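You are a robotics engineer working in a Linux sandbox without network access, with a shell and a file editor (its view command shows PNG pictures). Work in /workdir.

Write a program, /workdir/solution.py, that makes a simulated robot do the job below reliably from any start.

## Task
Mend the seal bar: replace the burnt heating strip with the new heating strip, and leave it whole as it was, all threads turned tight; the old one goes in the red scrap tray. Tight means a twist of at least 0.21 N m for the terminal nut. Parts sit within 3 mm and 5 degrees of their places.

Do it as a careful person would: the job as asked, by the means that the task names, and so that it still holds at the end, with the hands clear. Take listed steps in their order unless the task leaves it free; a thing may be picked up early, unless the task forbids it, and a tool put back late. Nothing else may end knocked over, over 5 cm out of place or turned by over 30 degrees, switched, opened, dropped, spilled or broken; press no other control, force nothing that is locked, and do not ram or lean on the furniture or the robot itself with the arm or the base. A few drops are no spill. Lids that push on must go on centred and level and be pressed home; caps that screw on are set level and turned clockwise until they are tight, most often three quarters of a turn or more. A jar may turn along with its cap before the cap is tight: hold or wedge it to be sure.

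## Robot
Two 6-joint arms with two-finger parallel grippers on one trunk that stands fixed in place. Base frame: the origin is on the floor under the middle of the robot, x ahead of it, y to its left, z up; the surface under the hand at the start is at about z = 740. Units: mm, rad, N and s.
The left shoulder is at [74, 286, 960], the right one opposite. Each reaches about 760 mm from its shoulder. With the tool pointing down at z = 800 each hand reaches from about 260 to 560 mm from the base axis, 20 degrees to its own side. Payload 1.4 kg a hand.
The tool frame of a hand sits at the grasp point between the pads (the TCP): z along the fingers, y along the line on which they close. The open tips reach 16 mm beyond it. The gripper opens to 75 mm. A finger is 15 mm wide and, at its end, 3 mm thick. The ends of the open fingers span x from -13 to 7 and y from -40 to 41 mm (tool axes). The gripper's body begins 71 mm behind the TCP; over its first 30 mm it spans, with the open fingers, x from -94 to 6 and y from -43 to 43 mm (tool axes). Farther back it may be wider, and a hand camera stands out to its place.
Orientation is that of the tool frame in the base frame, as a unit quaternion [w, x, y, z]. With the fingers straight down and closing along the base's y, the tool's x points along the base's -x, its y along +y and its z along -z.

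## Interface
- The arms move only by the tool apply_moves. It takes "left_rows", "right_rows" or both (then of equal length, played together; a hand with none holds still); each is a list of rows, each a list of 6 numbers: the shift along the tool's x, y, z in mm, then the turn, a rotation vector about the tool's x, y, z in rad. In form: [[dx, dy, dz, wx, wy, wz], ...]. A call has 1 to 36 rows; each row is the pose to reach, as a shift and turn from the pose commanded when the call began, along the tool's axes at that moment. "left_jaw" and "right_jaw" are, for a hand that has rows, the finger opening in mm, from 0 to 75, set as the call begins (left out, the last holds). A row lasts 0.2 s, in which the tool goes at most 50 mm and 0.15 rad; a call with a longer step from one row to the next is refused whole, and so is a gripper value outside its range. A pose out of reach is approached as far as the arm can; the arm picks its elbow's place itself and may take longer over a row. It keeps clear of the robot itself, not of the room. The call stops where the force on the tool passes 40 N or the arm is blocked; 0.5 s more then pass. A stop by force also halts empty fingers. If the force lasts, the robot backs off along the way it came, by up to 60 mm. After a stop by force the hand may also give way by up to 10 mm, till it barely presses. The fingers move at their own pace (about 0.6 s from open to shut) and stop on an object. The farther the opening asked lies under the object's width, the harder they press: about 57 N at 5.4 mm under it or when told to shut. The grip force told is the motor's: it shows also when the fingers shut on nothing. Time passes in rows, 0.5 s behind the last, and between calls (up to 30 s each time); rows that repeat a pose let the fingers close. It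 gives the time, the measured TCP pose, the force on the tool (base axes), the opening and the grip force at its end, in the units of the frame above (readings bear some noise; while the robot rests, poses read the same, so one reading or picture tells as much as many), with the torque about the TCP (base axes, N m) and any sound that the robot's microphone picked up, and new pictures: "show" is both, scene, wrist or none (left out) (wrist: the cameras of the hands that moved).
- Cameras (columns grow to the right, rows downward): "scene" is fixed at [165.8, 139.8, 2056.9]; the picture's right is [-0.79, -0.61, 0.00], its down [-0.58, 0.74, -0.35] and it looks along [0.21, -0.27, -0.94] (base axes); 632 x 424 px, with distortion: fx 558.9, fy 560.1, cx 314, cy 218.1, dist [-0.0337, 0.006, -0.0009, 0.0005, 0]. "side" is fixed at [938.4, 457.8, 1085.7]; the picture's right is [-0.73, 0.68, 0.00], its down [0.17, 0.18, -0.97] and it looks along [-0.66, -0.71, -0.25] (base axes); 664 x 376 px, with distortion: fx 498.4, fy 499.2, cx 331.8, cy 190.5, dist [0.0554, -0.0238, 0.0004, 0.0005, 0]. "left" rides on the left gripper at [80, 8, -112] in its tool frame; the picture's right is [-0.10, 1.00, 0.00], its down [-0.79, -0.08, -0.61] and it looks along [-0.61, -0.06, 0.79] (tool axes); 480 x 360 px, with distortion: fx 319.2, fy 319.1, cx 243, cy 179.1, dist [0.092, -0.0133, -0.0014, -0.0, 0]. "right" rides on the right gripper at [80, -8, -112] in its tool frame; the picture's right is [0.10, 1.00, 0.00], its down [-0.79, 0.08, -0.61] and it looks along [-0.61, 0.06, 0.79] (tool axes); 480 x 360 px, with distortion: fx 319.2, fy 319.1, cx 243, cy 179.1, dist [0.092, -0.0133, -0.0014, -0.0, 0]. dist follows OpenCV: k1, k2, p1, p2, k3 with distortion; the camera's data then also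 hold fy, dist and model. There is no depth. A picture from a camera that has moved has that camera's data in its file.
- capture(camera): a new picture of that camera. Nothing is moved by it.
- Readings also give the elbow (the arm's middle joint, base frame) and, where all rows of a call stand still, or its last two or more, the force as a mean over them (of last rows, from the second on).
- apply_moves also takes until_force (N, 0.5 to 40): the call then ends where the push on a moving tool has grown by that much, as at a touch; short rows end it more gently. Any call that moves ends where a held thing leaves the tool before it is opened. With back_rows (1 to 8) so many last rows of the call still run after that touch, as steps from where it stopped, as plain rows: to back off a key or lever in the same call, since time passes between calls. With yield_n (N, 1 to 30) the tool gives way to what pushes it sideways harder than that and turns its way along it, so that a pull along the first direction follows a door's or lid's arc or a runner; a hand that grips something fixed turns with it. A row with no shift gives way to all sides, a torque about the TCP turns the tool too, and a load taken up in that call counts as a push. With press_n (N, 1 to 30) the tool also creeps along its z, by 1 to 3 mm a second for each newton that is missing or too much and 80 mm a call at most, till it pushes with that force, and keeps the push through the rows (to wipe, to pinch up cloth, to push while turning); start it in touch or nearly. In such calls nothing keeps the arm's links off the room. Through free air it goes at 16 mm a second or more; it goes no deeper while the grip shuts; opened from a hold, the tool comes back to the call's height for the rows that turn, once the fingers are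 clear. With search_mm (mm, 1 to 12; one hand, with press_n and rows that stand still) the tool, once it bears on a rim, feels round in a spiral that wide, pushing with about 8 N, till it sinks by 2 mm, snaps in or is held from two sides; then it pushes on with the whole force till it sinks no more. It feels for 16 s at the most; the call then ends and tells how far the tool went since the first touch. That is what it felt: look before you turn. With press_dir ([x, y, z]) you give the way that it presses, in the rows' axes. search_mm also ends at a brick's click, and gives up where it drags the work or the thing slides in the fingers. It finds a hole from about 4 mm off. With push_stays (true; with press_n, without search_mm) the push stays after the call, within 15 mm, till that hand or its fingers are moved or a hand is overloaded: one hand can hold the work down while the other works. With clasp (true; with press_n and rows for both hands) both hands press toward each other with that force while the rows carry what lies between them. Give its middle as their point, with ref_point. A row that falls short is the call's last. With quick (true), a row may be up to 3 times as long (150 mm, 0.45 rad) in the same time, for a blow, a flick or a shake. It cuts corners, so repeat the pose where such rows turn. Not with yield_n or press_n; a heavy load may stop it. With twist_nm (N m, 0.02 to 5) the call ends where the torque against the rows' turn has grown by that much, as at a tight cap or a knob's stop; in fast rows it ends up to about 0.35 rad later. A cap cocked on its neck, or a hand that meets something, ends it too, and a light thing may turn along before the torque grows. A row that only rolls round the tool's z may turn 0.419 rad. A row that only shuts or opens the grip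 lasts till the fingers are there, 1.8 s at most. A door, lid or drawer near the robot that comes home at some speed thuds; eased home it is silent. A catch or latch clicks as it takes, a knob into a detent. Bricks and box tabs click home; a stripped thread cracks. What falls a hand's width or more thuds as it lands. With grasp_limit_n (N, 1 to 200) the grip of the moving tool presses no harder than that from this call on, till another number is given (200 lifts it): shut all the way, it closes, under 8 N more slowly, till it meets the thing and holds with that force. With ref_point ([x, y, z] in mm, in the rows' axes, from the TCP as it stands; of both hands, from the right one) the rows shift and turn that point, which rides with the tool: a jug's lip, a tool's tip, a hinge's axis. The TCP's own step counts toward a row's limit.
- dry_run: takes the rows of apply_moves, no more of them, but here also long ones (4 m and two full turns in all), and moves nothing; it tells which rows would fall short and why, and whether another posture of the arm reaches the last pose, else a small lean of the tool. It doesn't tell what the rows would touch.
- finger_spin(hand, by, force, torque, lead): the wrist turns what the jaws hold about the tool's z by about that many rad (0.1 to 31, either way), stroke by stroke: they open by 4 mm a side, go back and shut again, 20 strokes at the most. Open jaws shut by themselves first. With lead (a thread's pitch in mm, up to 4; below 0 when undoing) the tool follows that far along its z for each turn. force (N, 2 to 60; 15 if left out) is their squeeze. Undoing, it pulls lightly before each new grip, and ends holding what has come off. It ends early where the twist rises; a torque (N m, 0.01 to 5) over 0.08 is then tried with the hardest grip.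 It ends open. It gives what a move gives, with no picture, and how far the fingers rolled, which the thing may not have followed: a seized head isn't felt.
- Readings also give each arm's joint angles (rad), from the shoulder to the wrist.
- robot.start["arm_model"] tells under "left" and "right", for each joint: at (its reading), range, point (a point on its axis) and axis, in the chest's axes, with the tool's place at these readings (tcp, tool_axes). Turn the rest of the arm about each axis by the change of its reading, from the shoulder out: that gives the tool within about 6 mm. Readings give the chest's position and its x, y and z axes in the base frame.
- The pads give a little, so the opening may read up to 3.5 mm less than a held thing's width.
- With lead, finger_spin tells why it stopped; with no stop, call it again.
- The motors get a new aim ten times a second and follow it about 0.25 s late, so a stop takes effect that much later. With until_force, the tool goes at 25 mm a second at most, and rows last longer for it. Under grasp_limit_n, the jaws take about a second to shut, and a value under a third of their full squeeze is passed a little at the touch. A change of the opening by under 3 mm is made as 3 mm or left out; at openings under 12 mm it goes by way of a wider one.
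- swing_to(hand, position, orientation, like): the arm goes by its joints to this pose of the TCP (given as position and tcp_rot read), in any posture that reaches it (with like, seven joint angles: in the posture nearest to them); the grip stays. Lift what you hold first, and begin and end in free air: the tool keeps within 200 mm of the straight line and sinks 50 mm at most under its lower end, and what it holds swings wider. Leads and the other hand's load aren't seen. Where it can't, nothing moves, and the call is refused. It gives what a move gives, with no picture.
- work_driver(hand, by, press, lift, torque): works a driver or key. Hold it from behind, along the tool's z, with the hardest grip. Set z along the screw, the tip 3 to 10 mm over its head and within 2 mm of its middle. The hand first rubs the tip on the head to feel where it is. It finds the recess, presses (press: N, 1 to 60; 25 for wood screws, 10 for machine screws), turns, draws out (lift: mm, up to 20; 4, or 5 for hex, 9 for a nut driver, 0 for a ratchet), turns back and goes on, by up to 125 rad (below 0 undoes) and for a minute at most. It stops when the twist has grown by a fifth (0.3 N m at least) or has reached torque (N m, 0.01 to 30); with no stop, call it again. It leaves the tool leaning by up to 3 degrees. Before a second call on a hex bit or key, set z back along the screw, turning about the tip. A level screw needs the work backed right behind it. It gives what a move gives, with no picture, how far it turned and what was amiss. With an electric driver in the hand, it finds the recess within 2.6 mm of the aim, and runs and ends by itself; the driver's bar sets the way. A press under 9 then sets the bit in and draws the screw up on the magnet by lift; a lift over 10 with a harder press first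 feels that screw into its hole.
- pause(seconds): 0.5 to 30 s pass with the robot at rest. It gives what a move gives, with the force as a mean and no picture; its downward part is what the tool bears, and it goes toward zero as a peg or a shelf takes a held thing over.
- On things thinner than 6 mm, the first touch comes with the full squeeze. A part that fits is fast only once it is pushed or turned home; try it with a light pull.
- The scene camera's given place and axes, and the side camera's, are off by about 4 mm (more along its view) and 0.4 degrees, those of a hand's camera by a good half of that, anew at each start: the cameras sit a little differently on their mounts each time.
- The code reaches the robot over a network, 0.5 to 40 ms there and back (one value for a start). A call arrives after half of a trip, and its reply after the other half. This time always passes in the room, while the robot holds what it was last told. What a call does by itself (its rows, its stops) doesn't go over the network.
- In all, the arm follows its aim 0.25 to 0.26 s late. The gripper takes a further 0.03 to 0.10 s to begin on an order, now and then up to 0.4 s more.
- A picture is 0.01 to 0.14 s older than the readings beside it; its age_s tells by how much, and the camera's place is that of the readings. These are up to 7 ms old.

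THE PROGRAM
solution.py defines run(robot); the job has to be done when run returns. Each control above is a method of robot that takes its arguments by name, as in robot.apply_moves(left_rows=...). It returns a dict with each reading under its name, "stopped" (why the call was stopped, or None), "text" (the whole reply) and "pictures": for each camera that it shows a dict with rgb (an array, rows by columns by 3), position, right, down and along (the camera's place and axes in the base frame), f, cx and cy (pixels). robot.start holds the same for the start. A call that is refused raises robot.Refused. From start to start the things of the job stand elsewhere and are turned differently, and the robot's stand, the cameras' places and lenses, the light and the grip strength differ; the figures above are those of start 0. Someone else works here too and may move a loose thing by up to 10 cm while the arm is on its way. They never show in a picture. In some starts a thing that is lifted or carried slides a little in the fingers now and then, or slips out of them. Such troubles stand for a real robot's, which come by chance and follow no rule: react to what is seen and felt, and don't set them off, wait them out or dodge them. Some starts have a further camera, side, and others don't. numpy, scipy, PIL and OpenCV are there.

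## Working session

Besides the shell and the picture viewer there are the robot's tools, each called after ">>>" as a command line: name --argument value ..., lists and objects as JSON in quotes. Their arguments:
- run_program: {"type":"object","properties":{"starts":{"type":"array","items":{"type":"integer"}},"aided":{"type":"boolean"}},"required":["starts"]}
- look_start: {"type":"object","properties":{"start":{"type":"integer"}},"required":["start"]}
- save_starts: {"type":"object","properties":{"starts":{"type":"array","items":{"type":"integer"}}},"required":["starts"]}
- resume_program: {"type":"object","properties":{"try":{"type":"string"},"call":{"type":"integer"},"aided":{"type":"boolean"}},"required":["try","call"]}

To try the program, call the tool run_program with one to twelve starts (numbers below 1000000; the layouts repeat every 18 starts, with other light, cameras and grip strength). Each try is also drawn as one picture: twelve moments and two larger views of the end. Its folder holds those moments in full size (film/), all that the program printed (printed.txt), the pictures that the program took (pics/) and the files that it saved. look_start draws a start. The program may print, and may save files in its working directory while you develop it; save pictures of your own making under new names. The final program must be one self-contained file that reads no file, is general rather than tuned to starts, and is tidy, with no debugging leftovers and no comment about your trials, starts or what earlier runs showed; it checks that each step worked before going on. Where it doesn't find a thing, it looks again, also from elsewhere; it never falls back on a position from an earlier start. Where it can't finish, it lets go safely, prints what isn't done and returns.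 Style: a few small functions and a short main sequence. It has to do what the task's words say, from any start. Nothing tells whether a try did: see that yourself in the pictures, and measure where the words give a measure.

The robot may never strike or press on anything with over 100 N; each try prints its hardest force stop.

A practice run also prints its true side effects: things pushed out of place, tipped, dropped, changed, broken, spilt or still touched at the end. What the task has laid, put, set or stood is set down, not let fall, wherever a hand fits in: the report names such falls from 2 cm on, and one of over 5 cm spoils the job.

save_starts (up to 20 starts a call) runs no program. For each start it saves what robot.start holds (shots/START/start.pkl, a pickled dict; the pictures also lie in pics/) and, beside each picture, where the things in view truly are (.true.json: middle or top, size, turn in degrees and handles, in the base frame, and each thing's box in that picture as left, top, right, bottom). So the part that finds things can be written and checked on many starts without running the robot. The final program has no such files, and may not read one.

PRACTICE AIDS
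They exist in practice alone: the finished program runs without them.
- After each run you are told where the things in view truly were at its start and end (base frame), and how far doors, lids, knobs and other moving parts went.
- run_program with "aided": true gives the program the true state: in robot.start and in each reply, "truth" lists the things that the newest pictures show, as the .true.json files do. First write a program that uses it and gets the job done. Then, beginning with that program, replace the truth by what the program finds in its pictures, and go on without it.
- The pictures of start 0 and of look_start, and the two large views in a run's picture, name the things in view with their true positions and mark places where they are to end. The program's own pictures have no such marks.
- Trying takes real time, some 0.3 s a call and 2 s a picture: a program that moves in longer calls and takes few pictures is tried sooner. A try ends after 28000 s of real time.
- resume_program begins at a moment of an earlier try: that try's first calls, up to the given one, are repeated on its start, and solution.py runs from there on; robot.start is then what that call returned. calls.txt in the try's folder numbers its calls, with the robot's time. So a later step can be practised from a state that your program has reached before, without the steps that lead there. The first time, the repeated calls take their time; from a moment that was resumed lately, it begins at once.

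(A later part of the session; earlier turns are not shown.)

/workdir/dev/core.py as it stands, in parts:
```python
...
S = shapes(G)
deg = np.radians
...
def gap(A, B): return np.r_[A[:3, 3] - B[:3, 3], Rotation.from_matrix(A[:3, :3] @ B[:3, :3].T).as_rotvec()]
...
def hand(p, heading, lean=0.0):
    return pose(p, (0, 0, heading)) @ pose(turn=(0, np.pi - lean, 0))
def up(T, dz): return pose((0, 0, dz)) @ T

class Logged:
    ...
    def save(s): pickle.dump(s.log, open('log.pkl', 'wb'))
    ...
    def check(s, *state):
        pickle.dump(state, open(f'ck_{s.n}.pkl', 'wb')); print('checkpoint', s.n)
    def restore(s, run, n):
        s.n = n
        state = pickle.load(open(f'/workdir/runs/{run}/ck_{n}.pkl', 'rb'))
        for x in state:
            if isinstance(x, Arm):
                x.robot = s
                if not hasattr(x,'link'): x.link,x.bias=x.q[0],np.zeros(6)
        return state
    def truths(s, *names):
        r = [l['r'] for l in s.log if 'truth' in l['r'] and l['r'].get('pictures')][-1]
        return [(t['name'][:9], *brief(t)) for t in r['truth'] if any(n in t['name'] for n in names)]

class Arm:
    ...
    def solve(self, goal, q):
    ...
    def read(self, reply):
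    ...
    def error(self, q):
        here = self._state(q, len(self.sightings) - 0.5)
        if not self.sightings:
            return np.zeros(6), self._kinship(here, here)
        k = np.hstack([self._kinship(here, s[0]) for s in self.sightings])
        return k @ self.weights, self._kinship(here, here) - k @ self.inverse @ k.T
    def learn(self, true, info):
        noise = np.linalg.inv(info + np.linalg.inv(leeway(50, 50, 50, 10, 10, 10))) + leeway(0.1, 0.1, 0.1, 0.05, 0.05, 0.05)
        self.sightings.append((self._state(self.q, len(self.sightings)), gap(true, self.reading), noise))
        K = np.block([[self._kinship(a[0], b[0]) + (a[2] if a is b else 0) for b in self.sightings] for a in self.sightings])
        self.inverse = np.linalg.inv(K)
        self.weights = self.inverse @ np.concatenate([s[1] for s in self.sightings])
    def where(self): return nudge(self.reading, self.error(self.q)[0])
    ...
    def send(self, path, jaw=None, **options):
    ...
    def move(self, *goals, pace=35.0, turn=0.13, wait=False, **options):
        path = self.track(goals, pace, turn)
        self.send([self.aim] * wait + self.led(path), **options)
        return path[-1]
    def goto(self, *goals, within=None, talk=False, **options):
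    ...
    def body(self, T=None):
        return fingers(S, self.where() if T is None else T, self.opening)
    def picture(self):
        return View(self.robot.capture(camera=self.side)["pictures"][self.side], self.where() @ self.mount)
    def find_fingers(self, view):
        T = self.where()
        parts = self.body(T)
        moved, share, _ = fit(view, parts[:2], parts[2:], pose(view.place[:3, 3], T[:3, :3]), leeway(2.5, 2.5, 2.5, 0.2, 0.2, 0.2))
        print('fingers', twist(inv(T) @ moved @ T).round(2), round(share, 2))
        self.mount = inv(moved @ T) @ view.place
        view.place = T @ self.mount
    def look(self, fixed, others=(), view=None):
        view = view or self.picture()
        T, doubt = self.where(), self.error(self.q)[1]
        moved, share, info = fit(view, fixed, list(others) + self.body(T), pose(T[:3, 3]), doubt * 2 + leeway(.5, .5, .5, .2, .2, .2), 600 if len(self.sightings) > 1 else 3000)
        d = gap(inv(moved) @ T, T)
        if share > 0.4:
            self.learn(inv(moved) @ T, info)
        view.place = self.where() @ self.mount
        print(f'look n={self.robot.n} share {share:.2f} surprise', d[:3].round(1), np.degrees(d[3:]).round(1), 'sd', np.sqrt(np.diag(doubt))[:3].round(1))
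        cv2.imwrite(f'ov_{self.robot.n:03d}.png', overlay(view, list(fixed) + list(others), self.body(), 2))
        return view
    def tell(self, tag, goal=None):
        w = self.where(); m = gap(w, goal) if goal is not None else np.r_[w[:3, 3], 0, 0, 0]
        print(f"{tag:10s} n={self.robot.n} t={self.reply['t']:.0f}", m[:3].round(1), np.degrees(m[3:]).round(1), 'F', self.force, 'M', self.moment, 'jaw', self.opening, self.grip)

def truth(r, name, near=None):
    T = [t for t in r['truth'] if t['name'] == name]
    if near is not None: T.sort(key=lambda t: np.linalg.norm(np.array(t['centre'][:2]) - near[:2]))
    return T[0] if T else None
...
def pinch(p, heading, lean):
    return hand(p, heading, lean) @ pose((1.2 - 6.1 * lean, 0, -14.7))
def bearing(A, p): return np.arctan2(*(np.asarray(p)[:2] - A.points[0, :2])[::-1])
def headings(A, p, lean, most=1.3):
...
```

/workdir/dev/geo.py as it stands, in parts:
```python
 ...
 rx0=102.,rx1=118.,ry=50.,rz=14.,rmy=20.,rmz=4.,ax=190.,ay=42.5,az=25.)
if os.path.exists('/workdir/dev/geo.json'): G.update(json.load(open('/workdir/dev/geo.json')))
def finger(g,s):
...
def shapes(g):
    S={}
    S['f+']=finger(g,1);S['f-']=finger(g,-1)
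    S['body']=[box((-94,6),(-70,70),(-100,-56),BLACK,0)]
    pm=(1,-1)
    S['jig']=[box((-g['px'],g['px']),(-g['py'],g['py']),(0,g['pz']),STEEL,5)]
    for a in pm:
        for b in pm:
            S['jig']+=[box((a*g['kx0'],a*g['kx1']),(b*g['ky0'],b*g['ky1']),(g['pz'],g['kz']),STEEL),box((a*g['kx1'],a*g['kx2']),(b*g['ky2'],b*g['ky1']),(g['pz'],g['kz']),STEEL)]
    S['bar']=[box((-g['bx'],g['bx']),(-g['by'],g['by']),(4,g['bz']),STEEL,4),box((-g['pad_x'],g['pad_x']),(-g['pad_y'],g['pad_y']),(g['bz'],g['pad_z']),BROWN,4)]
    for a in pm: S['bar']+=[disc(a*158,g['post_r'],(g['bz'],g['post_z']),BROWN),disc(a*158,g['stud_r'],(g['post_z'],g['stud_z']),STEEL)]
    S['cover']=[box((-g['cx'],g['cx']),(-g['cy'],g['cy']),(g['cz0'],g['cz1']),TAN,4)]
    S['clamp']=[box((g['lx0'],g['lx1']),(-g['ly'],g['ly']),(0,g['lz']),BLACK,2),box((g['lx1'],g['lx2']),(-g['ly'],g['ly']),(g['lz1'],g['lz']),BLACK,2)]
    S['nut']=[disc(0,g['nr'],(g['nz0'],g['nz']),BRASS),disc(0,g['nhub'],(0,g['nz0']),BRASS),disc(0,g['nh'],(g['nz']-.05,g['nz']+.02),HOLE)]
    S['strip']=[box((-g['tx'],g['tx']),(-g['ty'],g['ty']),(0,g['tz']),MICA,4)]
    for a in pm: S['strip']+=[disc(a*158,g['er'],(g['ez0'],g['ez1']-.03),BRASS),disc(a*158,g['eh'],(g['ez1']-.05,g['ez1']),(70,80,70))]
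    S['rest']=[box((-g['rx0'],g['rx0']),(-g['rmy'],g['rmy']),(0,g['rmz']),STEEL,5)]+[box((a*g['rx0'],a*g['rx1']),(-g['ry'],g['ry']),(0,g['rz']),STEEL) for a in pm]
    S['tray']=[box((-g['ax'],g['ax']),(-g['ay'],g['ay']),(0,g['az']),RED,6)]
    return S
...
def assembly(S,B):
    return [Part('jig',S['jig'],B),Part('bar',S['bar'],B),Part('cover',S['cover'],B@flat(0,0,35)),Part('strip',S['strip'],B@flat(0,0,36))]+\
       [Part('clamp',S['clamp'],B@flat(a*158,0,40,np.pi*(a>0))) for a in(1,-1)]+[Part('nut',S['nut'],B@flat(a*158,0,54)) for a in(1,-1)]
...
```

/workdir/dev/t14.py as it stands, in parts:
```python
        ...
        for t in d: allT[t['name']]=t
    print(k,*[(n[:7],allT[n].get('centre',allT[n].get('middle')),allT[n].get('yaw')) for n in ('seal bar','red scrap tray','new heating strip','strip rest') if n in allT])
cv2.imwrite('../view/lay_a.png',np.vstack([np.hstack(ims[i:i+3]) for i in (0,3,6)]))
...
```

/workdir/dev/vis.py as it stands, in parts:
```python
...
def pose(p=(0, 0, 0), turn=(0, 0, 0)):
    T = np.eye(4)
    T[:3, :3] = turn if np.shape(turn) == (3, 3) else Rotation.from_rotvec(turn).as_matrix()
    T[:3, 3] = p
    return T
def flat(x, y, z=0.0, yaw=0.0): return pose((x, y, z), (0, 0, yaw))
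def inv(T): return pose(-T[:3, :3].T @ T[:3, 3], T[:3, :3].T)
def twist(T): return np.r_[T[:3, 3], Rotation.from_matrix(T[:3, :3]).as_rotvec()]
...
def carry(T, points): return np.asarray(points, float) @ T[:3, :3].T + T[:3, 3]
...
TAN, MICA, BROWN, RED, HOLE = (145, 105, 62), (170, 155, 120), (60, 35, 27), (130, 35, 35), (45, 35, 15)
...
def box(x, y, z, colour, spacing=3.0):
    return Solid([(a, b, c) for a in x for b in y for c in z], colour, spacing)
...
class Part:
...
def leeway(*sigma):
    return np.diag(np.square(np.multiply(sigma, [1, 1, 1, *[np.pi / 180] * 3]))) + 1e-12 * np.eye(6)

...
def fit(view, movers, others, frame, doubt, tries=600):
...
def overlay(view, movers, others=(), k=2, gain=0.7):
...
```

```bash
cd /workdir/runs/011_start4; cat printed.txt | sed "s/'end clamp', //g; s/'terminal ', //g; s/\.0,/,/g; s/\.0]/]/g" | cut -c1-400
```

```text
{'stopped': None, 'text': 'every row is in reach', 'every row is in reach': '', 'truth': [{'name': 'new heating strip', 'centre': [443, -176, 756], 'size': [338, 22, 4], 'yaw': -134, 'tilt': 0, 'foot_top_z': [754, 758]}, {'name': 'non-stick cover', 'centre': [369, -136, 775], 'size': [288, 22, 16], 'yaw': -135, 'tilt': 0, 'foot_top_z': [767, 783]}, {'name': 'centre': [475, -28, 787], 'size': [39, 
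{'stopped': None, 'text': 'every row is in reach', 'every row is in reach': '', 'truth': [{'name': 'new heating strip', 'centre': [443, -176, 756], 'size': [338, 22, 4], 'yaw': -134, 'tilt': 0, 'foot_top_z': [754, 758]}, {'name': 'non-stick cover', 'centre': [369, -136, 775], 'size': [288, 22, 16], 'yaw': -135, 'tilt': 0, 'foot_top_z': [767, 783]}, {'name': 'centre': [475, -28, 787], 'size': [39, 
{'stopped': None, 'text': "right hand would fall short: row 1 (row 1: the arm would meet the robot's body; short by 83.0 mm and 0.367 rad; no clear posture reaches the last pose from here)", 'right hand would fall short': "row 1 (row 1: the arm would meet the robot's body; short by 83.0 mm and 0.367 rad; no clear posture reaches the last pose from here)", 'truth': [{'name': 'new heating strip', 'c
   goto [ 0.4 -0.6  1. ] [-0.2 -0.   0. ] bias [ 0.1  0.   1.2 -1.2  0.   0. ]
look n=81 share 0.67 surprise [-0.2 -0.2 -0.7] [-0.2  0.1  0.1] sd [1.1 1.3 1. ]
  nut at [ 0.  -1.2 74.7] tilt [-0.4  1.8] grip [ 7.   0.2 23.2] 0.84
   goto [-0.8 -2.1 -1.9] [-0.5  0.  -0.1] bias [ 0.2  0.  -0.  -0.7 -1.2  0.1]
   goto [-1.  -1.6 -1.8] [-0.4  0.1  0.1] bias [ 0.2  0.  -1.1 -0.7 -1.2  0.1]
   goto [2.6 0.5 3.8] [ 0.  -0.4 -0.1] bias [ 0.2  0.   0.1 -1.9 -1.2 -0.2]
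   goto [1.8 0.3 2.4] [ 0.  -0.3  0. ] bias [ 0.2  0.   1.3 -1.9 -1.2 -0.2]
look n=86 share 0.71 surprise [ 0.8 -0.7 -0.5] [-0.2 -0.2  0.1] sd [0.6 0.9 0.8]
  nut at [ 2.6 -0.3 71. ] tilt [-0.4 -0.5] grip [ 6.9  0.3 23.3] 0.75
look n=88 share 0.74 surprise [ 1.2 -1.1 -0.6] [-0.1 -0.2  0. ] sd [0.6 0.8 0.8]
  nut at [ 0.9  1.  64.1] tilt [-0.3 -0.3] grip [ 6.7  0.3 23.6] 0.73
turned     n=89 t=196 [ 0.4 -0.3  2.3] [-0.4 -0.2  0.1] F [-3.1 -4.3  1.3] M [0.07 0.14 0.07] jaw 26.1 50.1
back       n=90 t=200 [-0.5  0.3 -2.4] [0.1 0.3 0. ] F [-7.2 -3.3  0.4] M [ 0.01 -0.04 -0.07] jaw 40.0 0.0
      [([473, -27, 787], -144, 0), ([261, -242, 787], 45, 0), ([479, -23, 808], -81, 0), ([256, -247, 802], -135, 0)]
turned     n=92 t=205 [-1.2  0.6 -1.8] [0.1 0.3 0.1] F [-3.7 -5.  -0.3] M [0.05 0.15 0.06] jaw 26.8 50.3
back       n=93 t=210 [ 0.5  0.3 -1.5] [0.  0.  0.1] F [2.8 1.2 0.8] M [-0.05  0.06 -0.01] jaw 39.8 0.1
turned     n=94 t=214 [-0.8  0.2 -1.9] [-0.   0.2  0. ] F [-5.2 -6.4 -0.7] M [ 0.25 -0.11  0.07] jaw 26.6 50.0
back       n=95 t=219 [-0.4  0.3 -2.1] [0.1 0.3 0. ] F [-6.  -2.4 -0.2] M [-0.02 -0.02 -0.03] jaw 39.6 0.0
turned     n=96 t=224 [-0.2  0.3 -0.9] [-0.1  0.2 -0.4] F [ 1.   0.5 -0.3] M [ 0.3  -0.3   0.05] jaw 26.4 49.8
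back       n=97 t=229 [ 0.1  0.2 -1.6] [-0.   0.3 -0.2] F [-2.8 -0.8 -0.2] M [ 0.03  0.02 -0.03] jaw 40.4 0.0
      [([473, -27, 787], -144, 0), ([262, -241, 787], 45, 0), ([480, -23, 807], -137, 0), ([256, -247, 802], -135, 0)]
turned     n=99 t=233 [-1.   0.6 -2. ] [ 0.1  0.3 -0.2] F [-4.8 -6.1  0. ] M [ 0.27 -0.16  0.07] jaw 26.8 49.8
back       n=100 t=238 [ 0.4 -0.  -1.8] [-0.   0.1  0. ] F [-6.5 -3.1  1. ] M [ 0.   -0.04 -0.03] jaw 39.9 0.1
turned     n=101 t=243 [-1.   1.  -1.5] [0.2 0.3 0.2] F [-3.8 -4.4 -0.4] M [0.08 0.1  0.04] jaw 26.2 50.1
back       n=102 t=248 [ 0.6 -0.3 -1.5] [-0.1 -0.2 -0.2] F [-1.7  0.5  0.5] M [-0.03  0.02 -0.04] jaw 40.4 0.1
turned     n=103 t=252 [-0.4  0.4 -2. ] [-0.1  0.2 -0.1] F [-5.9 -6.2  0.3] M [ 0.21 -0.14  0.11] jaw 26.7 49.9
back       n=104 t=257 [ 0.7 -0.1 -1.4] [-0.1  0.  -0. ] F [2.4 1.  0.7] M [-0.05  0.01 -0.05] jaw 39.8 0.0
      [([473, -27, 787], -144, 0), ([262, -241, 787], 45, 0), ([480, -23, 805], 167, 0), ([256, -247, 802], -135, 0)]
turned     n=106 t=262 [-0.1  0.3 -1.1] [-0.1  0.1 -0.3] F [-1.6 -1.8 -0.8] M [ 0.25 -0.14  0.08] jaw 26.7 50.4
back       n=107 t=266 [ 0.5 -0.9 -1.4] [-0.3  0.1 -0.4] F [-3.7 -1.3  0.5] M [-0.06 -0.02 -0.02] jaw 39.8 0.0
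turned     n=108 t=271 [-0.5  0.4 -1.5] [-0.1  0.4 -0.2] F [-5.5 -7.2 -1. ] M [ 0.22 -0.18  0.08] jaw 26.2 50.0
back       n=109 t=276 [ 0.  -1.  -1.9] [-0.3 -0.  -0.2] F [-8.1 -2.9  0.5] M [-0.01 -0.06 -0.02] jaw 40.4 0.1
turned     n=110 t=280 [-0.7  0.6 -2.1] [-0.1  0.4 -0.5] F [-6.3 -5.4 -0.4] M [ 0.19 -0.18  0.06] jaw 26.8 49.9
back       n=111 t=285 [ 0.  -0.5 -1.8] [-0.3  0.3 -0.3] F [-5.7 -0.4 -0.7] M [-0.03 -0.03 -0.06] jaw 39.9 0.1
      [([473, -27, 787], -144, 0), ([261, -241, 787], 45, 0), ([480, -23, 804], 112, 0), ([256, -247, 802], -135, 0)]
turned     n=113 t=290 [-0.7  0.9 -1.4] [-0.1  0.5  0.2] F [-3.9 -4.8 -0.9] M [ 0.17 -0.09  0.01] jaw 26.4 49.8
back       n=114 t=294 [ 0.9  0.4 -1.2] [ 0.1 -0.1 -0.2] F [0.6 0.7 0.8] M [-0.11  0.02 -0.06] jaw 40.4 0.0
turned     n=115 t=299 [-0.8  0.3 -1.2] [-0.1  0.3  0.3] F [-2.8 -4.4  0.5] M [0.06 0.09 0.03] jaw 26.6 50.0
back       n=116 t=304 [-0.5 -0.7 -1.8] [-0.2  0.3 -0.2] F [-7.9 -3.5  0.5] M [-0.04 -0.09 -0.04] jaw 39.4 0.1
turned     n=117 t=308 [-1.2  0.6 -1.9] [0.1 0.3 0.1] F [-2.2 -2.5 -0.4] M [-0.01  0.21  0.02] jaw 26.8 50.4
back       n=118 t=313 [ 0.2 -0.6 -1.5] [-0.3  0.1  0. ] F [-8.5 -3.   0.2] M [-0.06 -0.02 -0.02] jaw 39.8 0.1
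      [([473, -27, 787], -144, 0), ([261, -242, 787], 45, 0), ([479, -23, 803], 57, 0), ([256, -247, 802], -135, 0)]
turned     n=120 t=318 [-1.1  0.5 -1.3] [ 0.   0.4 -0.3] F [-1.5 -2.8 -0.5] M [0.16 0.05 0.03] jaw 26.1 50.2
back       n=121 t=322 [ 1.   0.5 -1.1] [ 0.   0.1 -0. ] F [3.5 1.5 1. ] M [-0.08  0.04 -0.05] jaw 40.0 0.0
checkpoint 121
  step     n=122 t=324 [ 0.4  2.  -0.7] [ 0.2  0.2 -0. ] F [ 4.5  1.9 -0.1] M [-0.02  0.16  0.07] jaw 26.8 49.8
  step     n=123 t=325 [ 0.3  2.9 -0.6] [ 0.5 -0.1  0.1] F [ 6.4  2.3 -1.1] M [-0.06  0.25  0.02] jaw 26.8 49.9
  step     n=124 t=326 [ 0.6  2.9 -0.8] [ 0.6 -0.   0.6] F [ 3.5  0.9 -1.1] M [0.13 0.05 0.07] jaw 26.8 49.9
  step     n=125 t=327 [ 0.7  3.2 -0.9] [ 0.6 -0.4  0.3] F [ 2.2  0.4 -0.6] M [0.04 0.15 0.08] jaw 26.8 50.1
  step     n=126 t=328 [ 0.6  3.  -1.1] [ 0.5 -0.4  0.2] F [-1.4 -2.4 -0.6] M [0.2  0.   0.11] jaw 26.8 50.4
  step     n=127 t=329 [ 1.2  2.5 -0.7] [ 0.4 -0.   0.4] F [ 3.5  0.9 -1.3] M [ 0.   -0.09  0.09] jaw 26.8 49.9
      [([473, -27, 787], -144, 0), ([261, -241, 787], 45, 0), ([480, -23, 803], -127, 0), ([256, -247, 802], -135, 0)]
  step     n=129 t=330 [ 1.4  2.1 -0.7] [ 0.2 -0.2  0.1] F [ 2.3  1.4 -1.9] M [0.1  0.01 0.03] jaw 26.8 50.4
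  step     n=130 t=330 [ 1.4  1.7 -0.9] [ 0.1 -0.3  0.1] F [ 0.8 -0.1 -1.9] M [0.09 0.05 0.13] jaw 26.8 50.4
  step     n=131 t=331 [ 1.4  1.5 -0.8] [ 0.2 -0.2 -0. ] F [ 3.9  1.9 -2.6] M [-0.03  0.02  0.06] jaw 26.8 49.2
  step     n=132 t=332 [ 1.7  1.  -0.7] [ 0.1 -0.4  0. ] F [ 3.   0.  -3.5] M [-0.09  0.07  0.08] jaw 26.8 50.4
  step     n=133 t=333 [ 1.5  1.2 -1.4] [ 0.  -0.2  0.1] F [-2.2 -2.4  0.3] M [ 0.01 -0.16  0.06] jaw 26.8 50.5
  step     n=134 t=334 [ 1.7  0.7 -1.4] [-0.2 -0.2  0. ] F [-2.5 -3.   0.1] M [-0.04  0.06  0.06] jaw 26.8 50.1
      [([473, -27, 787], -144, 0), ([261, -241, 787], 45, 0), ([480, -23, 802], -174, 0), ([256, -247, 802], -135, 0)]
  step     n=136 t=335 [ 1.2  0.7 -1.3] [-0.2 -0.1  0.2] F [-1.9 -2.2 -0.4] M [ 0.06 -0.08  0.06] jaw 26.8 50.4
  step     n=137 t=336 [ 1.   0.7 -1.6] [-0.2  0.   0. ] F [-3.4 -3.2 -0.9] M [ 0.12 -0.16  0.05] jaw 26.8 50.6
  step     n=138 t=337 [ 0.9  0.6 -1.5] [-0.2  0.1 -0.1] F [-2.3 -4.   0.7] M [ 0.13 -0.18  0.02] jaw 26.8 50.2
  step     n=139 t=338 [ 0.7  0.3 -1.6] [-0.2 -0.1  0.3] F [-2.3 -3.7 -0.3] M [0.   0.17 0.1 ] jaw 26.8 49.9
  step     n=140 t=339 [ 0.3  0.6 -1.5] [-0.1  0.1 -0. ] F [-2.5 -4.3 -0.6] M [0.05 0.06 0.05] jaw 26.8 49.7
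  step     n=141 t=340 [-0.1  0.2 -1.3] [-0.1  0.1 -0.2] F [-3.6 -4.9 -0.5] M [ 0.19 -0.18  0.03] jaw 26.8 50.4
      [([473, -27, 787], -144, 0), ([261, -241, 787], 45, 0), ([480, -23, 802], 139, 0), ([256, -247, 802], -135, 0)]
back       n=143 t=344 [ 0.4  0.2 -1.3] [-0.1  0.3 -0.1] F [-5.9 -1.6  0.2] M [ 0.01 -0.05 -0.04] jaw 39.8 0.0
      [([473, -27, 787], -143, 0), ([261, -241, 787], 45, 0), ([480, -23, 802], 139, 0), ([256, -247, 802], -135, 0)]
checkpoint 144
  step     n=145 t=346 [-0.1  1.3 -0.7] [0.3 0.1 0. ] F [3.6 0.6 1.4] M [ 0.05  0.24 -0.01] jaw 26.7 49.9
  step     n=146 t=347 [-0.2  2.  -0.3] [0.5 0.1 0.1] F [5.3 2.4 0.3] M [0.01 0.19 0.08] jaw 26.7 50.3
  step     n=147 t=348 [0.2 1.8 0. ] [ 0.4 -0.   0.1] F [ 7.   1.7 -1. ] M [0.01 0.25 0.06] jaw 26.7 49.9
  step     n=148 t=349 [ 0.1  2.1 -0.1] [ 0.4 -0.1  0.2] F [ 4.2  1.1 -0.5] M [0.08 0.18 0.05] jaw 26.7 49.7
  step     n=149 t=350 [ 0.3  2.  -0.4] [0.2 0.  0.2] F [ 3.3  2.2 -0.5] M [0.03 0.22 0.02] jaw 26.7 50.2
  step     n=150 t=350 [ 0.1  1.6 -0.6] [ 0.3 -0.1  0.4] F [-1.6 -0.7 -1.3] M [ 0.04 -0.04  0.07] jaw 26.7 50.4
      [([473, -27, 787], -143, 0), ([262, -241, 787], 45, 0), ([480, -23, 802], 94, 0), ([256, -247, 802], -135, 0)]
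  step     n=152 t=352 [ 0.3  1.3 -0.2] [ 0.2 -0.2  0.4] F [ 3.7  2.2 -1.6] M [0.08 0.12 0.08] jaw 26.6 50.0
  step     n=153 t=353 [ 0.3  1.1 -0.4] [0.1 0.  0.3] F [ 2.3  1.2 -2.2] M [ 0.08 -0.04  0.08] jaw 26.6 50.4
  step     n=154 t=354 [ 0.7  0.9 -0.2] [ 0.2 -0.3  0.2] F [4.8 1.4 0. ] M [0.02 0.18 0.07] jaw 26.6 49.4
  step     n=155 t=355 [ 0.5  0.7 -1. ] [-0.  -0.1  0.1] F [-1.4 -2.6 -0.1] M [0.   0.01 0.06] jaw 26.6 50.1
  step     n=156 t=356 [ 0.3  0.9 -0.9] [-0.1  0.1  0.4] F [-1.2 -0.8 -0.4] M [-0.09  0.    0.08] jaw 26.6 50.5
  step     n=157 t=357 [ 0.5  0.1 -0.9] [-0.3 -0.   0.2] F [-2.6 -2.2 -0.7] M [0.09 0.08 0.07] jaw 26.6 49.9
      [([473, -27, 787], -143, 0), ([261, -241, 787], 45, 0), ([480, -23, 802], 49, 0), ([256, -246, 802], -135, 0)]
  step     n=159 t=358 [ 0.3  0.3 -1. ] [-0.1 -0.1  0.4] F [-2.7 -2.   0.3] M [-0.09  0.01  0.03] jaw 26.6 49.3
  step     n=160 t=359 [ 0.2  0.2 -1.5] [-0.3  0.1  0.2] F [-4.3 -5.5  0.4] M [ 0.26 -0.07  0.08] jaw 26.6 49.8
  step     n=161 t=360 [-0.   0.5 -1.6] [-0.2  0.2  0.2] F [-4.  -4.5  0.8] M [ 0.11 -0.04  0.07] jaw 26.6 49.8
  step     n=162 t=360 [-0.   0.8 -1.4] [-0.1  0.3  0.2] F [-3.9 -4.4  0.8] M [ 0.09 -0.01  0.05] jaw 26.6 50.2
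  step     n=163 t=362 [-0.6  1.2 -1.3] [0.1 0.4 0.1] F [-3.4 -4.6 -0.6] M [ 0.07 -0.03  0.01] jaw 26.6 49.8
  step     n=164 t=362 [-0.8  0.6 -1.3] [-0.   0.4  0.3] F [-5.8 -6.5 -0.4] M [ 0.17 -0.09  0.03] jaw 26.6 49.9
      [([473, -27, 787], -143, 0), ([261, -241, 787], 45, 0), ([480, -23, 802], 4, 0), ([256, -246, 802], -135, 0)]
back       n=166 t=367 [ 0.3 -0.6 -1.5] [-0.2 -0.1 -0.2] F [-7.1 -3.3  0.2] M [-0.07 -0.05 -0.06] jaw 39.4 0.1
      [([473, -27, 787], -143, 0), ([261, -241, 787], 45, 0), ([480, -23, 802], 4, 0), ([256, -246, 802], -135, 0)]
checkpoint 167
  step     n=168 t=369 [ 0.3  1.4 -1.1] [0.2 0.1 0.5] F [ 0.2  0.3 -2.1] M [0.11 0.11 0.1 ] jaw 26.6 50.0
  step     n=169 t=370 [ 0.3  1.5 -1.1] [0.2 0.2 0.4] F [-1.1 -0.8 -0.5] M [0.01 0.15 0.05] jaw 26.6 49.7
  step     n=170 t=371 [ 0.5  1.6 -0.9] [ 0.2 -0.1  1.1] F [ 3.3  1.  -0.9] M [0.14 0.05 0.11] jaw 26.6 49.5
  step     n=171 t=372 [ 0.4  1.9 -0.9] [ 0.2 -0.1  1.4] F [ 4.2  1.7 -1. ] M [0.08 0.03 0.22] jaw 26.6 49.9
  step     n=172 t=373 [ 0.5  1.6 -0.7] [-0.2 -0.6  2. ] F [ 4.3  0.6 -0.1] M [0.16 0.04 0.33] jaw 26.6 50.3
  step     n=173 t=374 [ 0.3  1.5 -0.7] [-0.3 -0.5  2.5] F [ 4.9  0.1 -0.4] M [0.06 0.03 0.5 ] jaw 26.6 49.7
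      [([473, -27, 787], -143, 0), ([261, -241, 787], 45, 0), ([480, -23, 802], -40, 0), ([256, -246, 802], -135, 0)]
  step     n=175 t=375 [ 0.3  1.2 -0.6] [-0.4 -0.8  3.3] F [ 3.8  1.1 -2. ] M [0.05 0.11 0.58] jaw 26.6 50.1
  step     n=176 t=377 [ 0.8  1.4 -0.9] [-0.4 -0.7  2.7] F [ 1.6 -0.7 -0.2] M [0.05 0.05 0.44] jaw 26.8 49.8
  step     n=177 t=378 [ 0.8  1.2 -0.7] [-0.2 -0.3  1.6] F [ 4.   1.2 -0.6] M [-0.04 -0.01  0.25] jaw 26.6 50.2
  step     n=178 t=379 [ 0.5  0.4 -0.8] [-0.5 -0.5  2.3] F [-1.8 -3.1 -2.7] M [ 0.08 -0.04  0.44] jaw 26.2 50.0
  step     n=179 t=380 [ 0.2  0.7 -1. ] [-1.  -0.1  4. ] F [-0.7 -1.8 -0.4] M [0.   0.06 0.69] jaw 26.2 50.6
  step     n=180 t=381 [ 0.   0.4 -1.3] [-1.1  0.3  3.2] F [-3.6 -5.6  1.2] M [0.12 0.01 0.65] jaw 26.8 49.8
      [([473, -27, 787], -143, 1), ([261, -241, 787], 45, 1), ([479, -23, 802], -52, 1), ([256, -246, 802], -135, 1)]
  step     n=182 t=382 [-0.3  0.4 -1.1] [-0.5 -0.   2.3] F [-0.7 -2.9 -0.5] M [0.04 0.09 0.35] jaw 26.8 49.4
  step     n=183 t=384 [-0.1  0.4 -1.3] [-0.7  0.5  1.3] F [-2.5 -4.5  0.1] M [ 0.15 -0.01  0.29] jaw 26.4 49.9
  step     n=184 t=385 [-0.1  0.4 -1.5] [-1.   0.4  2.9] F [-2.3 -3.7  0.6] M [-0.01  0.21  0.58] jaw 26.2 50.2
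  step     n=185 t=386 [-1.   0.8 -1.4] [-0.8  0.6  3.2] F [-1.7 -3.4 -1. ] M [-0.05  0.16  0.53] jaw 26.7 50.4
  step     n=186 t=387 [-1.5  1.  -1.5] [-0.5  0.9  1.9] F [-1.6 -1.9 -0.6] M [0.05 0.12 0.32] jaw 26.8 49.6
  step     n=187 t=388 [-1.   0.9 -1.5] [-0.2  0.7  0.9] F [-4.4 -5.  -2.2] M [ 0.21 -0.07  0.23] jaw 26.4 49.6
      [([473, -27, 787], -143, 0), ([262, -241, 787], 45, 0), ([480, -23, 802], -54, 0), ([256, -246, 802], -135, 0)]
```

```bash
cd /workdir/dev; python - <<'E'
s=open('geo.py').read()
s=s.replace("S['cover']=[box((-g['cx'],g['cx']),(-g['cy'],g['cy']),(g['cz0'],g['cz1']),TAN,4)]","S['cover']=[box((-g['cx'],g['cx']),(-g['cy'],g['cy']),(0,16),TAN,4)]").replace("B@flat(0,0,35)","B@flat(0,0,27)")
open('geo.py','w').write(s)
s=open('core.py').read()
a=s.index("    def learn(self");b=s.index("        self.sightings.append")
s=s[:a]+'''    def learn(self, true, noise):
'''+s[b:]
a=s.index("    def look(self");b=s.index("    def tell(self")
s=s[:a]+'''    def sight(self, view, part, others, doubt, tries=600):
        "Fits a standing part to the picture, and shares the misfit between the part's place and the arm's error."
        T = self.where()
        lever = np.eye(6)
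        lever[:3, 3:] = np.cross(np.eye(3), T[:3, 3] - part.place[:3, 3]).T
        theirs = lever @ doubt @ lever.T
        mine = 2 * self.error(self.q)[1] + leeway(0.4, 0.4, 0.4, 0.15, 0.15, 0.15)
        moved, share, info = fit(view, [part], others + self.body(), pose(T[:3, 3]), mine + theirs, tries)
        d = gap(moved @ part.place, part.place);e=gap(inv(moved)@T,T)
        if share > 0.45:
            noise = np.linalg.inv(info + np.linalg.inv(leeway(50, 50, 50, 10, 10, 10))) + leeway(0.15, 0.15, 0.15, 0.05, 0.05, 0.05)
            self.learn(inv(moved) @ T, noise + theirs)
            view.place = self.where() @ self.mount
            if doubt.max() > 1e-6:
                new = self.where() @ inv(T) @ moved @ part.place
                d=gap(new,part.place)
                part.place = flat(*new[:2, 3], part.place[2, 3], yaw_of(new))
        print(f'   {part.name:6s} {share:.2f} surprise', e[:3].round(1), np.degrees(e[3:]).round(1), *(('moved', d[:3].round(1), np.degrees(d[3:]).round(1)) if doubt.max()>1e-6 else ()))
        return share
'''+s[b:]
s=s.replace("def up(T, dz)","def yaw_of(T): return np.arctan2(T[1, 0], T[0, 0])\ndef up(T, dz)")
s=s.replace("            if isinstance(x, Arm):\n                x.robot = s\n                if not hasattr(x,'link'): x.link,x.bias=x.q[0],np.zeros(6)","            x.robot = s\n            for a in getattr(x,'arms',()): a.robot = s\n            for p in getattr(x,'parts',()): p.solids = S[p.name]")
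open('core.py','w').write(s)
E
cat > job.py <<'E'
from core import *
FIXED=leeway(0,0,0,0,0,0)
def loose(mm,degrees): return leeway(mm,mm,0.1,0,0,degrees)
class Job:
    def __init__(s,robot,B):
        s.robot=robot;s.arms=[Arm(robot,'left'),Arm(robot,'right')];s.B=B
        s.parts=assembly(S,B)
        s.jig,s.bar,s.cover,s.old=s.parts[:4];s.clamps=s.parts[4:6];s.nuts=s.parts[6:8]
        for n,k in (('new heating strip','strip'),('strip rest','rest'),('red scrap tray','tray')):
            t=truth(robot.start,n);s.parts.append(Part(k,S[k],flat(*t['centre'][:2],754 if k=='strip' else 740,deg(t['yaw']))))
        s.new,s.rest,s.tray=s.parts[8:]
        s.load=None
    def but(s,*p): return [x for x in s.parts if x not in p]
    def look(s,A,*targets):
        if s.load: s.load.place=A.where()@s.grip
        view=A.picture();print('look',s.robot.n)
        if not A.sightings: A.find_fingers(view)
        for part,doubt in ((s.jig,FIXED),(s.bar,loose(.5,.15)))+targets:
            share=A.sight(view,part,s.but(part),doubt,600 if A.sightings else 3000)
            if s.load: s.load.place=A.where()@s.grip
        if s.load:
            T=A.where()@pose((0,0,12))
            m,share,_=fit(view,[s.load],s.but(s.load)+A.body(),T,leeway(1.5,.5,1.5,1,2,.5))
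            d=twist(inv(T)@m@T)
            print('   in hand',round(share,2),d[:3].round(1),np.degrees(d[3:]).round(1),'tilt',np.degrees((m@s.load.place)[:2,2]).round(1))
            if share>.4: s.load.place=m@s.load.place;s.grip=inv(A.where())@s.load.place
        cv2.imwrite(f'ov_{s.robot.n:03d}.png', overlay(view, s.parts, A.body(), 2))
        return share
    def take(s,A,part,grip,width,lift,doubt=loose(2,3)):
        for h in (60,18):
            A.goto(up(part.place@grip,h),jaw=width+16);s.look(A,(part,doubt))
        A.goto(part.place@grip,pace=6);A.tell('at',part.place@grip)
        A.send([A.aim],jaw=0);A.tell('shut',part.place@grip)
        T=A.where();g=inv(T)@part.place;v=gap(T,part.place@grip)
        s.load,s.grip=part,inv(grip)@pose(-part.place[:3,:3].T@(v[:3]-T[:3,1]*(v[:3]@T[:3,1])))
        A.move(up(T,lift),pace=8);A.tell('lifted',up(T,lift));s.look(A)
    def put(s,A,place,over=18,push=4):
        at=lambda h:up(place,h)@inv(s.grip)
        z=max(s.load.place[2,3],740+78)-place[2,3]
        A.goto(up(A.where(),z+place[2,3]-s.load.place[2,3]),at(z),at(over));s.look(A)
        A.move(at(-push),pace=4);A.tell('down',at(0))
        A.aim=A.aim;A.send([A.q+A.bias+(A.aim-A.bias-A.q)*.3],jaw=A.opening+12)
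        part,s.load=s.load,None;part.place=place
        A.move(up(A.where(),40),pace=15);s.look(A,(part,loose(2,3)))
        A.move(up(A.where(),max(0,850-A.where()[2,3])))
    def unscrew(s,A,nut,lean):
        P=nut.place[:3,3]+[0,0,6.5]
        mid,half=headings(A,P,lean,1.19)
        for h,z in ((mid,80),(mid+half,35),(mid-half,35),(mid-half,18)):
            A.goto(pinch(P+[0,0,z],h,lean),jaw=42);s.look(A)
        P=nut.place[:3,3]+[0,0,6.5]
        A.goto(pinch(P,mid-half,lean),pace=6);z=0
        while True:
            A.move(*[pinch(P+[0,0,z+.4*(i+1)/18],mid-half+half*2*(i+1)/18,lean) for i in range(18)],turn=.14,jaw=0,wait=True)
            z+=2*half/6.283
            if z>6.1: break
            A.move(*[pinch(P+[0,0,z+min(5,i*2.5,(18-i)*1.5)],mid+half-half*2*i/18,lean) for i in range(19)],turn=.14,jaw=40,wait=True)
        T=A.where();s.load,s.grip=nut,inv(T)@flat(*nut.place[:2,3],800)
        A.move(up(T,20),pace=8);A.tell('lifted',up(T,20));s.look(A)
E
cat > ../solution.py <<'E'
import sys,os,time
sys.path.insert(0,'/workdir/dev')
from job import *
def run(robot):
    robot=Logged(robot)
    try:
        J=Job(robot,flat(368.4,-135.1,740,deg(-135)));L,A=J.arms
        L.send([L.solve(hand([60,520,980],1.57),np.array([1.57,0,2,1,1.57,0]))[0]])
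        for nut,lean,spot in ((J.nuts[1],30,(545,60)),(J.nuts[0],0,(300,-390))):
            J.unscrew(A,nut,deg(lean))
            h=np.arctan2(-A.where()[1,0],-A.where()[0,0])
            J.put(A,flat(*spot,740,yaw_of(nut.place)+bearing(A,spot)-h))
            print(robot.truths('nut','clamp'))
        robot.check(J)
        for clamp,lean,turn,spot in ((J.clamps[1],20,np.pi,(480,80)),(J.clamps[0],0,0,(360,-360))):
            J.take(A,clamp,pinch((2,0,4),turn,deg(lean)),26,38,loose(1,10))
            J.put(A,flat(*spot,740,yaw_of(clamp.place)))
            print(robot.truths('nut','clamp'))
        robot.check(J)
        J.take(A,J.cover,pinch((0,0,5),np.pi,0),22,50,loose(1.5,.3))
        J.put(A,J.rest.place@flat(0,20,14))
        print(robot.truths('cover','strip'))
        robot.check(J)
        for p,h,l in (((0,0,110),45,0),((-140,0,80),45,20),((-140,-10,80),-40,20),((150,-10,60),110,0),((40,0,60),120,0)):
            A.goto(pinch(carry(J.B,p),deg(h),deg(l)),jaw=60);J.look(A)
    finally:
        robot.save()
E
```

```text
(no output)
```

>>> run_program --starts '[4]' --aided true

```text
start 4: the program crashed; ended at 169 s after 49 calls; force stops 0; side effects: none; picture: runs/012_start4/film.png
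truly, at the start (base frame, mm): new heating strip middle [443.0, -176.0, 756.0], turned -134.0 degrees; non-stick cover middle [368.0, -135.0, 775.0], turned -135.0 degrees; end clamp middle [475.0, -29.0, 787.0], turned -135.0 degrees; end clamp middle [262.0, -242.0, 787.0], turned 45.0 degrees; terminal nut middle [480.0, -23.0, 802.0], turned -135.0 degrees; terminal nut middle [257.0, -247.0, 802.0], turned -135.0 degrees; scrap top [215.0, -108.0, 744.0], turned -142.0 degrees; seal bar middle [368.0, -135.0, 775.0], turned -135.0 degrees; red scrap tray middle [215.0, -108.0, 752.0], turned -142.0 degrees; strip rest middle [461.0, -194.0, 747.0], turned -134.0 degrees; leaflet middle [606.0, -345.0, 873.0], turned -132.0 degrees; figure seven type block middle [104.0, -525.0, 761.0], turned -135.0 degrees; type tray middle [16.0, -473.0, 746.0], turned -135.0 degrees; figure two type block middle [22.0, -514.0, 761.0], turned -135.0 degrees; figure four type block middle [68.0, -561.0, 761.0], turned -135.0 degrees
truly, at the end (base frame, mm): new heating strip middle [443.0, -176.0, 756.0], turned -134.0 degrees; non-stick cover middle [370.0, -135.0, 775.0], turned -135.0 degrees; end clamp middle [476.0, -29.0, 787.0], turned -134.0 degrees; end clamp middle [263.0, -241.0, 787.0], turned 45.0 degrees; terminal nut middle [546.0, 58.0, 748.0], turned -161.0 degrees; terminal nut middle [257.0, -247.0, 802.0], turned -135.0 degrees; scrap top [215.0, -108.0, 744.0], turned -142.0 degrees; seal bar middle [369.0, -135.0, 775.0], turned -135.0 degrees; strip rest middle [461.0, -194.0, 747.0], turned -134.0 degrees; red scrap tray middle [215.0, -108.0, 752.0], turned -142.0 degrees; leaflet middle [606.0, -345.0, 873.0], turned -132.0 degrees
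7]
   bar    0.83 surprise [ 0.6 -0.5  0.2] [0.4 0.1 0.4] moved [-0.7  0.7 -0.1] [-0.3 -0.1 -0.3]
look 7
   jig    0.90 surprise [-0.8  5.4 -4.4] [ 1.8 -0.4 -0.5]
   bar    0.70 surprise [-2.  -0.4  0.3] [ 0.4 -1.2 -1.3] moved [ 0.7 -0.8  0.4] [-0.1  0.4  0.3]
look 9
   jig    0.88 surprise [-0.9  2.1  0.8] [-0.2  0.2  0.3]
   bar    0.65 surprise [-0.3  0.2  0.6] [ 0.1 -0.2 -0.2] moved [ 0.4 -0.6 -0.1] [-0.1  0.1  0.1]
lifted     n=42 t=162 [-0.9 -0.6 -2.7] [-0.2  0.3  0.2] F [ 0.   0.6 -2.2] M [ 0.01 -0.02 -0.04] jaw 26.4 50.0
look 43
   jig    0.85 surprise [ 0.3 -1.7  0.2] [-0.   0.2 -0.2]
   bar    0.56 surprise [ 0.  -1.3  1.1] [0.1 0.2 0.2] moved [-0.2  1.  -0.6] [-0.2 -0.2 -0.2]
   in hand 0.58 [0.4 0.1 0.8] [ 0.1  0.  -0. ] tilt [0.3 0.4]
look 45
   jig    0.00 surprise [0. 0. 0.] [-0.  0. -0.]
   bar    0.42 surprise [ 2.  -2.2  3.8] [ 0.1 -0.1  0.1] moved [-2.4  2.4 -3.1] [-0.1  0.1 -0.1]
   in hand 0.8 [-0.3  0.1  0.7] [ 0.   0.5 -0. ] tilt [1.  1.1]
down       n=46 t=167 [2.3 0.1 1.3] [-0.1 -0.4  0. ] F [-1.1 -1.2  1.3] M [-0.07  0.    0.  ] jaw 26.4 50.0
look 49
   jig    0.00 surprise [0. 0. 0.] [-0. -0.  0.]
   bar    0.00 surprise [0. 0. 0.] [-0. -0.  0.] moved [0. 0. 0.] [0. 0. 0.]
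   nut    0.66 surprise [-2.6 -0.6 -1.8] [-0.1  0.3  0.1] moved [ 0.8  0.3 -0.1] [-0.   0.1 -0. ]
Traceback (most recent call last):
  File "solution.py", line 12, in run
    J.put(A,flat(*spot,740,yaw_of(nut.place)+bearing(A,spot)-h))
    ~~~~~^^^^^^^^^^^^^^^^^^^^^^^^^^^^^^^^^^^^^^^^^^^^^^^^^^^^^^^
  File "/workdir/dev/job.py", line 45, in put
    A.move(up(A.where(),max(0,850-A.where()[2,3])))
    ~~~~~~^^^^^^^^^^^^^^^^^^^^^^^^^^^^^^^^^^^^^^^^^
  File "/workdir/dev/core.py", line 163, in move
    path = self.track(goals, pace, turn)
  File "/workdir/dev/core.py", line 147, in track
    q = self.joints_for(flat(*self.points[0], a + (b - a) * k) @ nudge(start, gap(end, start) * k), q)
  File "/workdir/dev/core.py", line 113, in joints_for
    if miss > 1: raise RuntimeError(f"out of reach {goal[:3,3]} {miss} {q}")
                 ^^^^^^^^^^^^^^^^^^^^^^^^^^^^^^^^^^^^^^^^^^^^^^^^^^^^^^^^^^^
RuntimeError: out of reach [541.83580088  57.25917914 850.        ] 2.9367286241836794 [ 0.64238519  1.36397344  0.17858577  1.07585501  1.56544142 -0.08667515]
```

```bash
cd /workdir/runs/012_start4; cat printed.txt | sed "s/'end clamp', //g; s/'terminal ', //g; s/\.0,/,/g; s/\.0]/]/g" | cut -c1-200 | grep -v "^   bar"
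```

```text
look 3
fingers [-2.55  0.94  1.2   0.   -0.    0.  ] 0.58
   jig    0.00 surprise [0. 0. 0.] [0. 0. 0.]
look 5
fingers [-0.07  0.03  0.12  0.    0.    0.  ] 0.49
   jig    0.66 surprise [-2.8 -8.8  2.6] [-0.3  1.4 -3.7]
look 7
   jig    0.90 surprise [-0.8  5.4 -4.4] [ 1.8 -0.4 -0.5]
look 9
   jig    0.88 surprise [-0.9  2.1  0.8] [-0.2  0.2  0.3]
lifted     n=42 t=162 [-0.9 -0.6 -2.7] [-0.2  0.3  0.2] F [ 0.   0.6 -2.2] M [ 0.01 -0.02 -0.04] jaw 26.4 50.0
look 43
   jig    0.85 surprise [ 0.3 -1.7  0.2] [-0.   0.2 -0.2]
   in hand 0.58 [0.4 0.1 0.8] [ 0.1  0.  -0. ] tilt [0.3 0.4]
look 45
   jig    0.00 surprise [0. 0. 0.] [-0.  0. -0.]
   in hand 0.8 [-0.3  0.1  0.7] [ 0.   0.5 -0. ] tilt [1.  1.1]
down       n=46 t=167 [2.3 0.1 1.3] [-0.1 -0.4  0. ] F [-1.1 -1.2  1.3] M [-0.07  0.    0.  ] jaw 26.4 50.0
look 49
   jig    0.00 surprise [0. 0. 0.] [-0. -0.  0.]
   nut    0.66 surprise [-2.6 -0.6 -1.8] [-0.1  0.3  0.1] moved [ 0.8  0.3 -0.1] [-0.   0.1 -0. ]
Traceback (most recent call last):
  File "solution.py", line 12, in run
    J.put(A,flat(*spot,740,yaw_of(nut.place)+bearing(A,spot)-h))
    ~~~~~^^^^^^^^^^^^^^^^^^^^^^^^^^^^^^^^^^^^^^^^^^^^^^^^^^^^^^^
  File "/workdir/dev/job.py", line 45, in put
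    A.move(up(A.where(),max(0,850-A.where()[2,3])))
    ~~~~~~^^^^^^^^^^^^^^^^^^^^^^^^^^^^^^^^^^^^^^^^^
  File "/workdir/dev/core.py", line 163, in move
    path = self.track(goals, pace, turn)
  File "/workdir/dev/core.py", line 147, in track
    q = self.joints_for(flat(*self.points[0], a + (b - a) * k) @ nudge(start, gap(end, start) * k), q)
  File "/workdir/dev/core.py", line 113, in joints_for
    if miss > 1: raise RuntimeError(f"out of reach {goal[:3,3]} {miss} {q}")
                 ^^^^^^^^^^^^^^^^^^^^^^^^^^^^^^^^^^^^^^^^^^^^^^^^^^^^^^^^^^^
RuntimeError: out of reach [541.83580088  57.25917914 850.        ] 2.9367286241836794 [ 0.64238519  1.36397344  0.17858577  1.07585501  1.56544142 -0.08667515]
```

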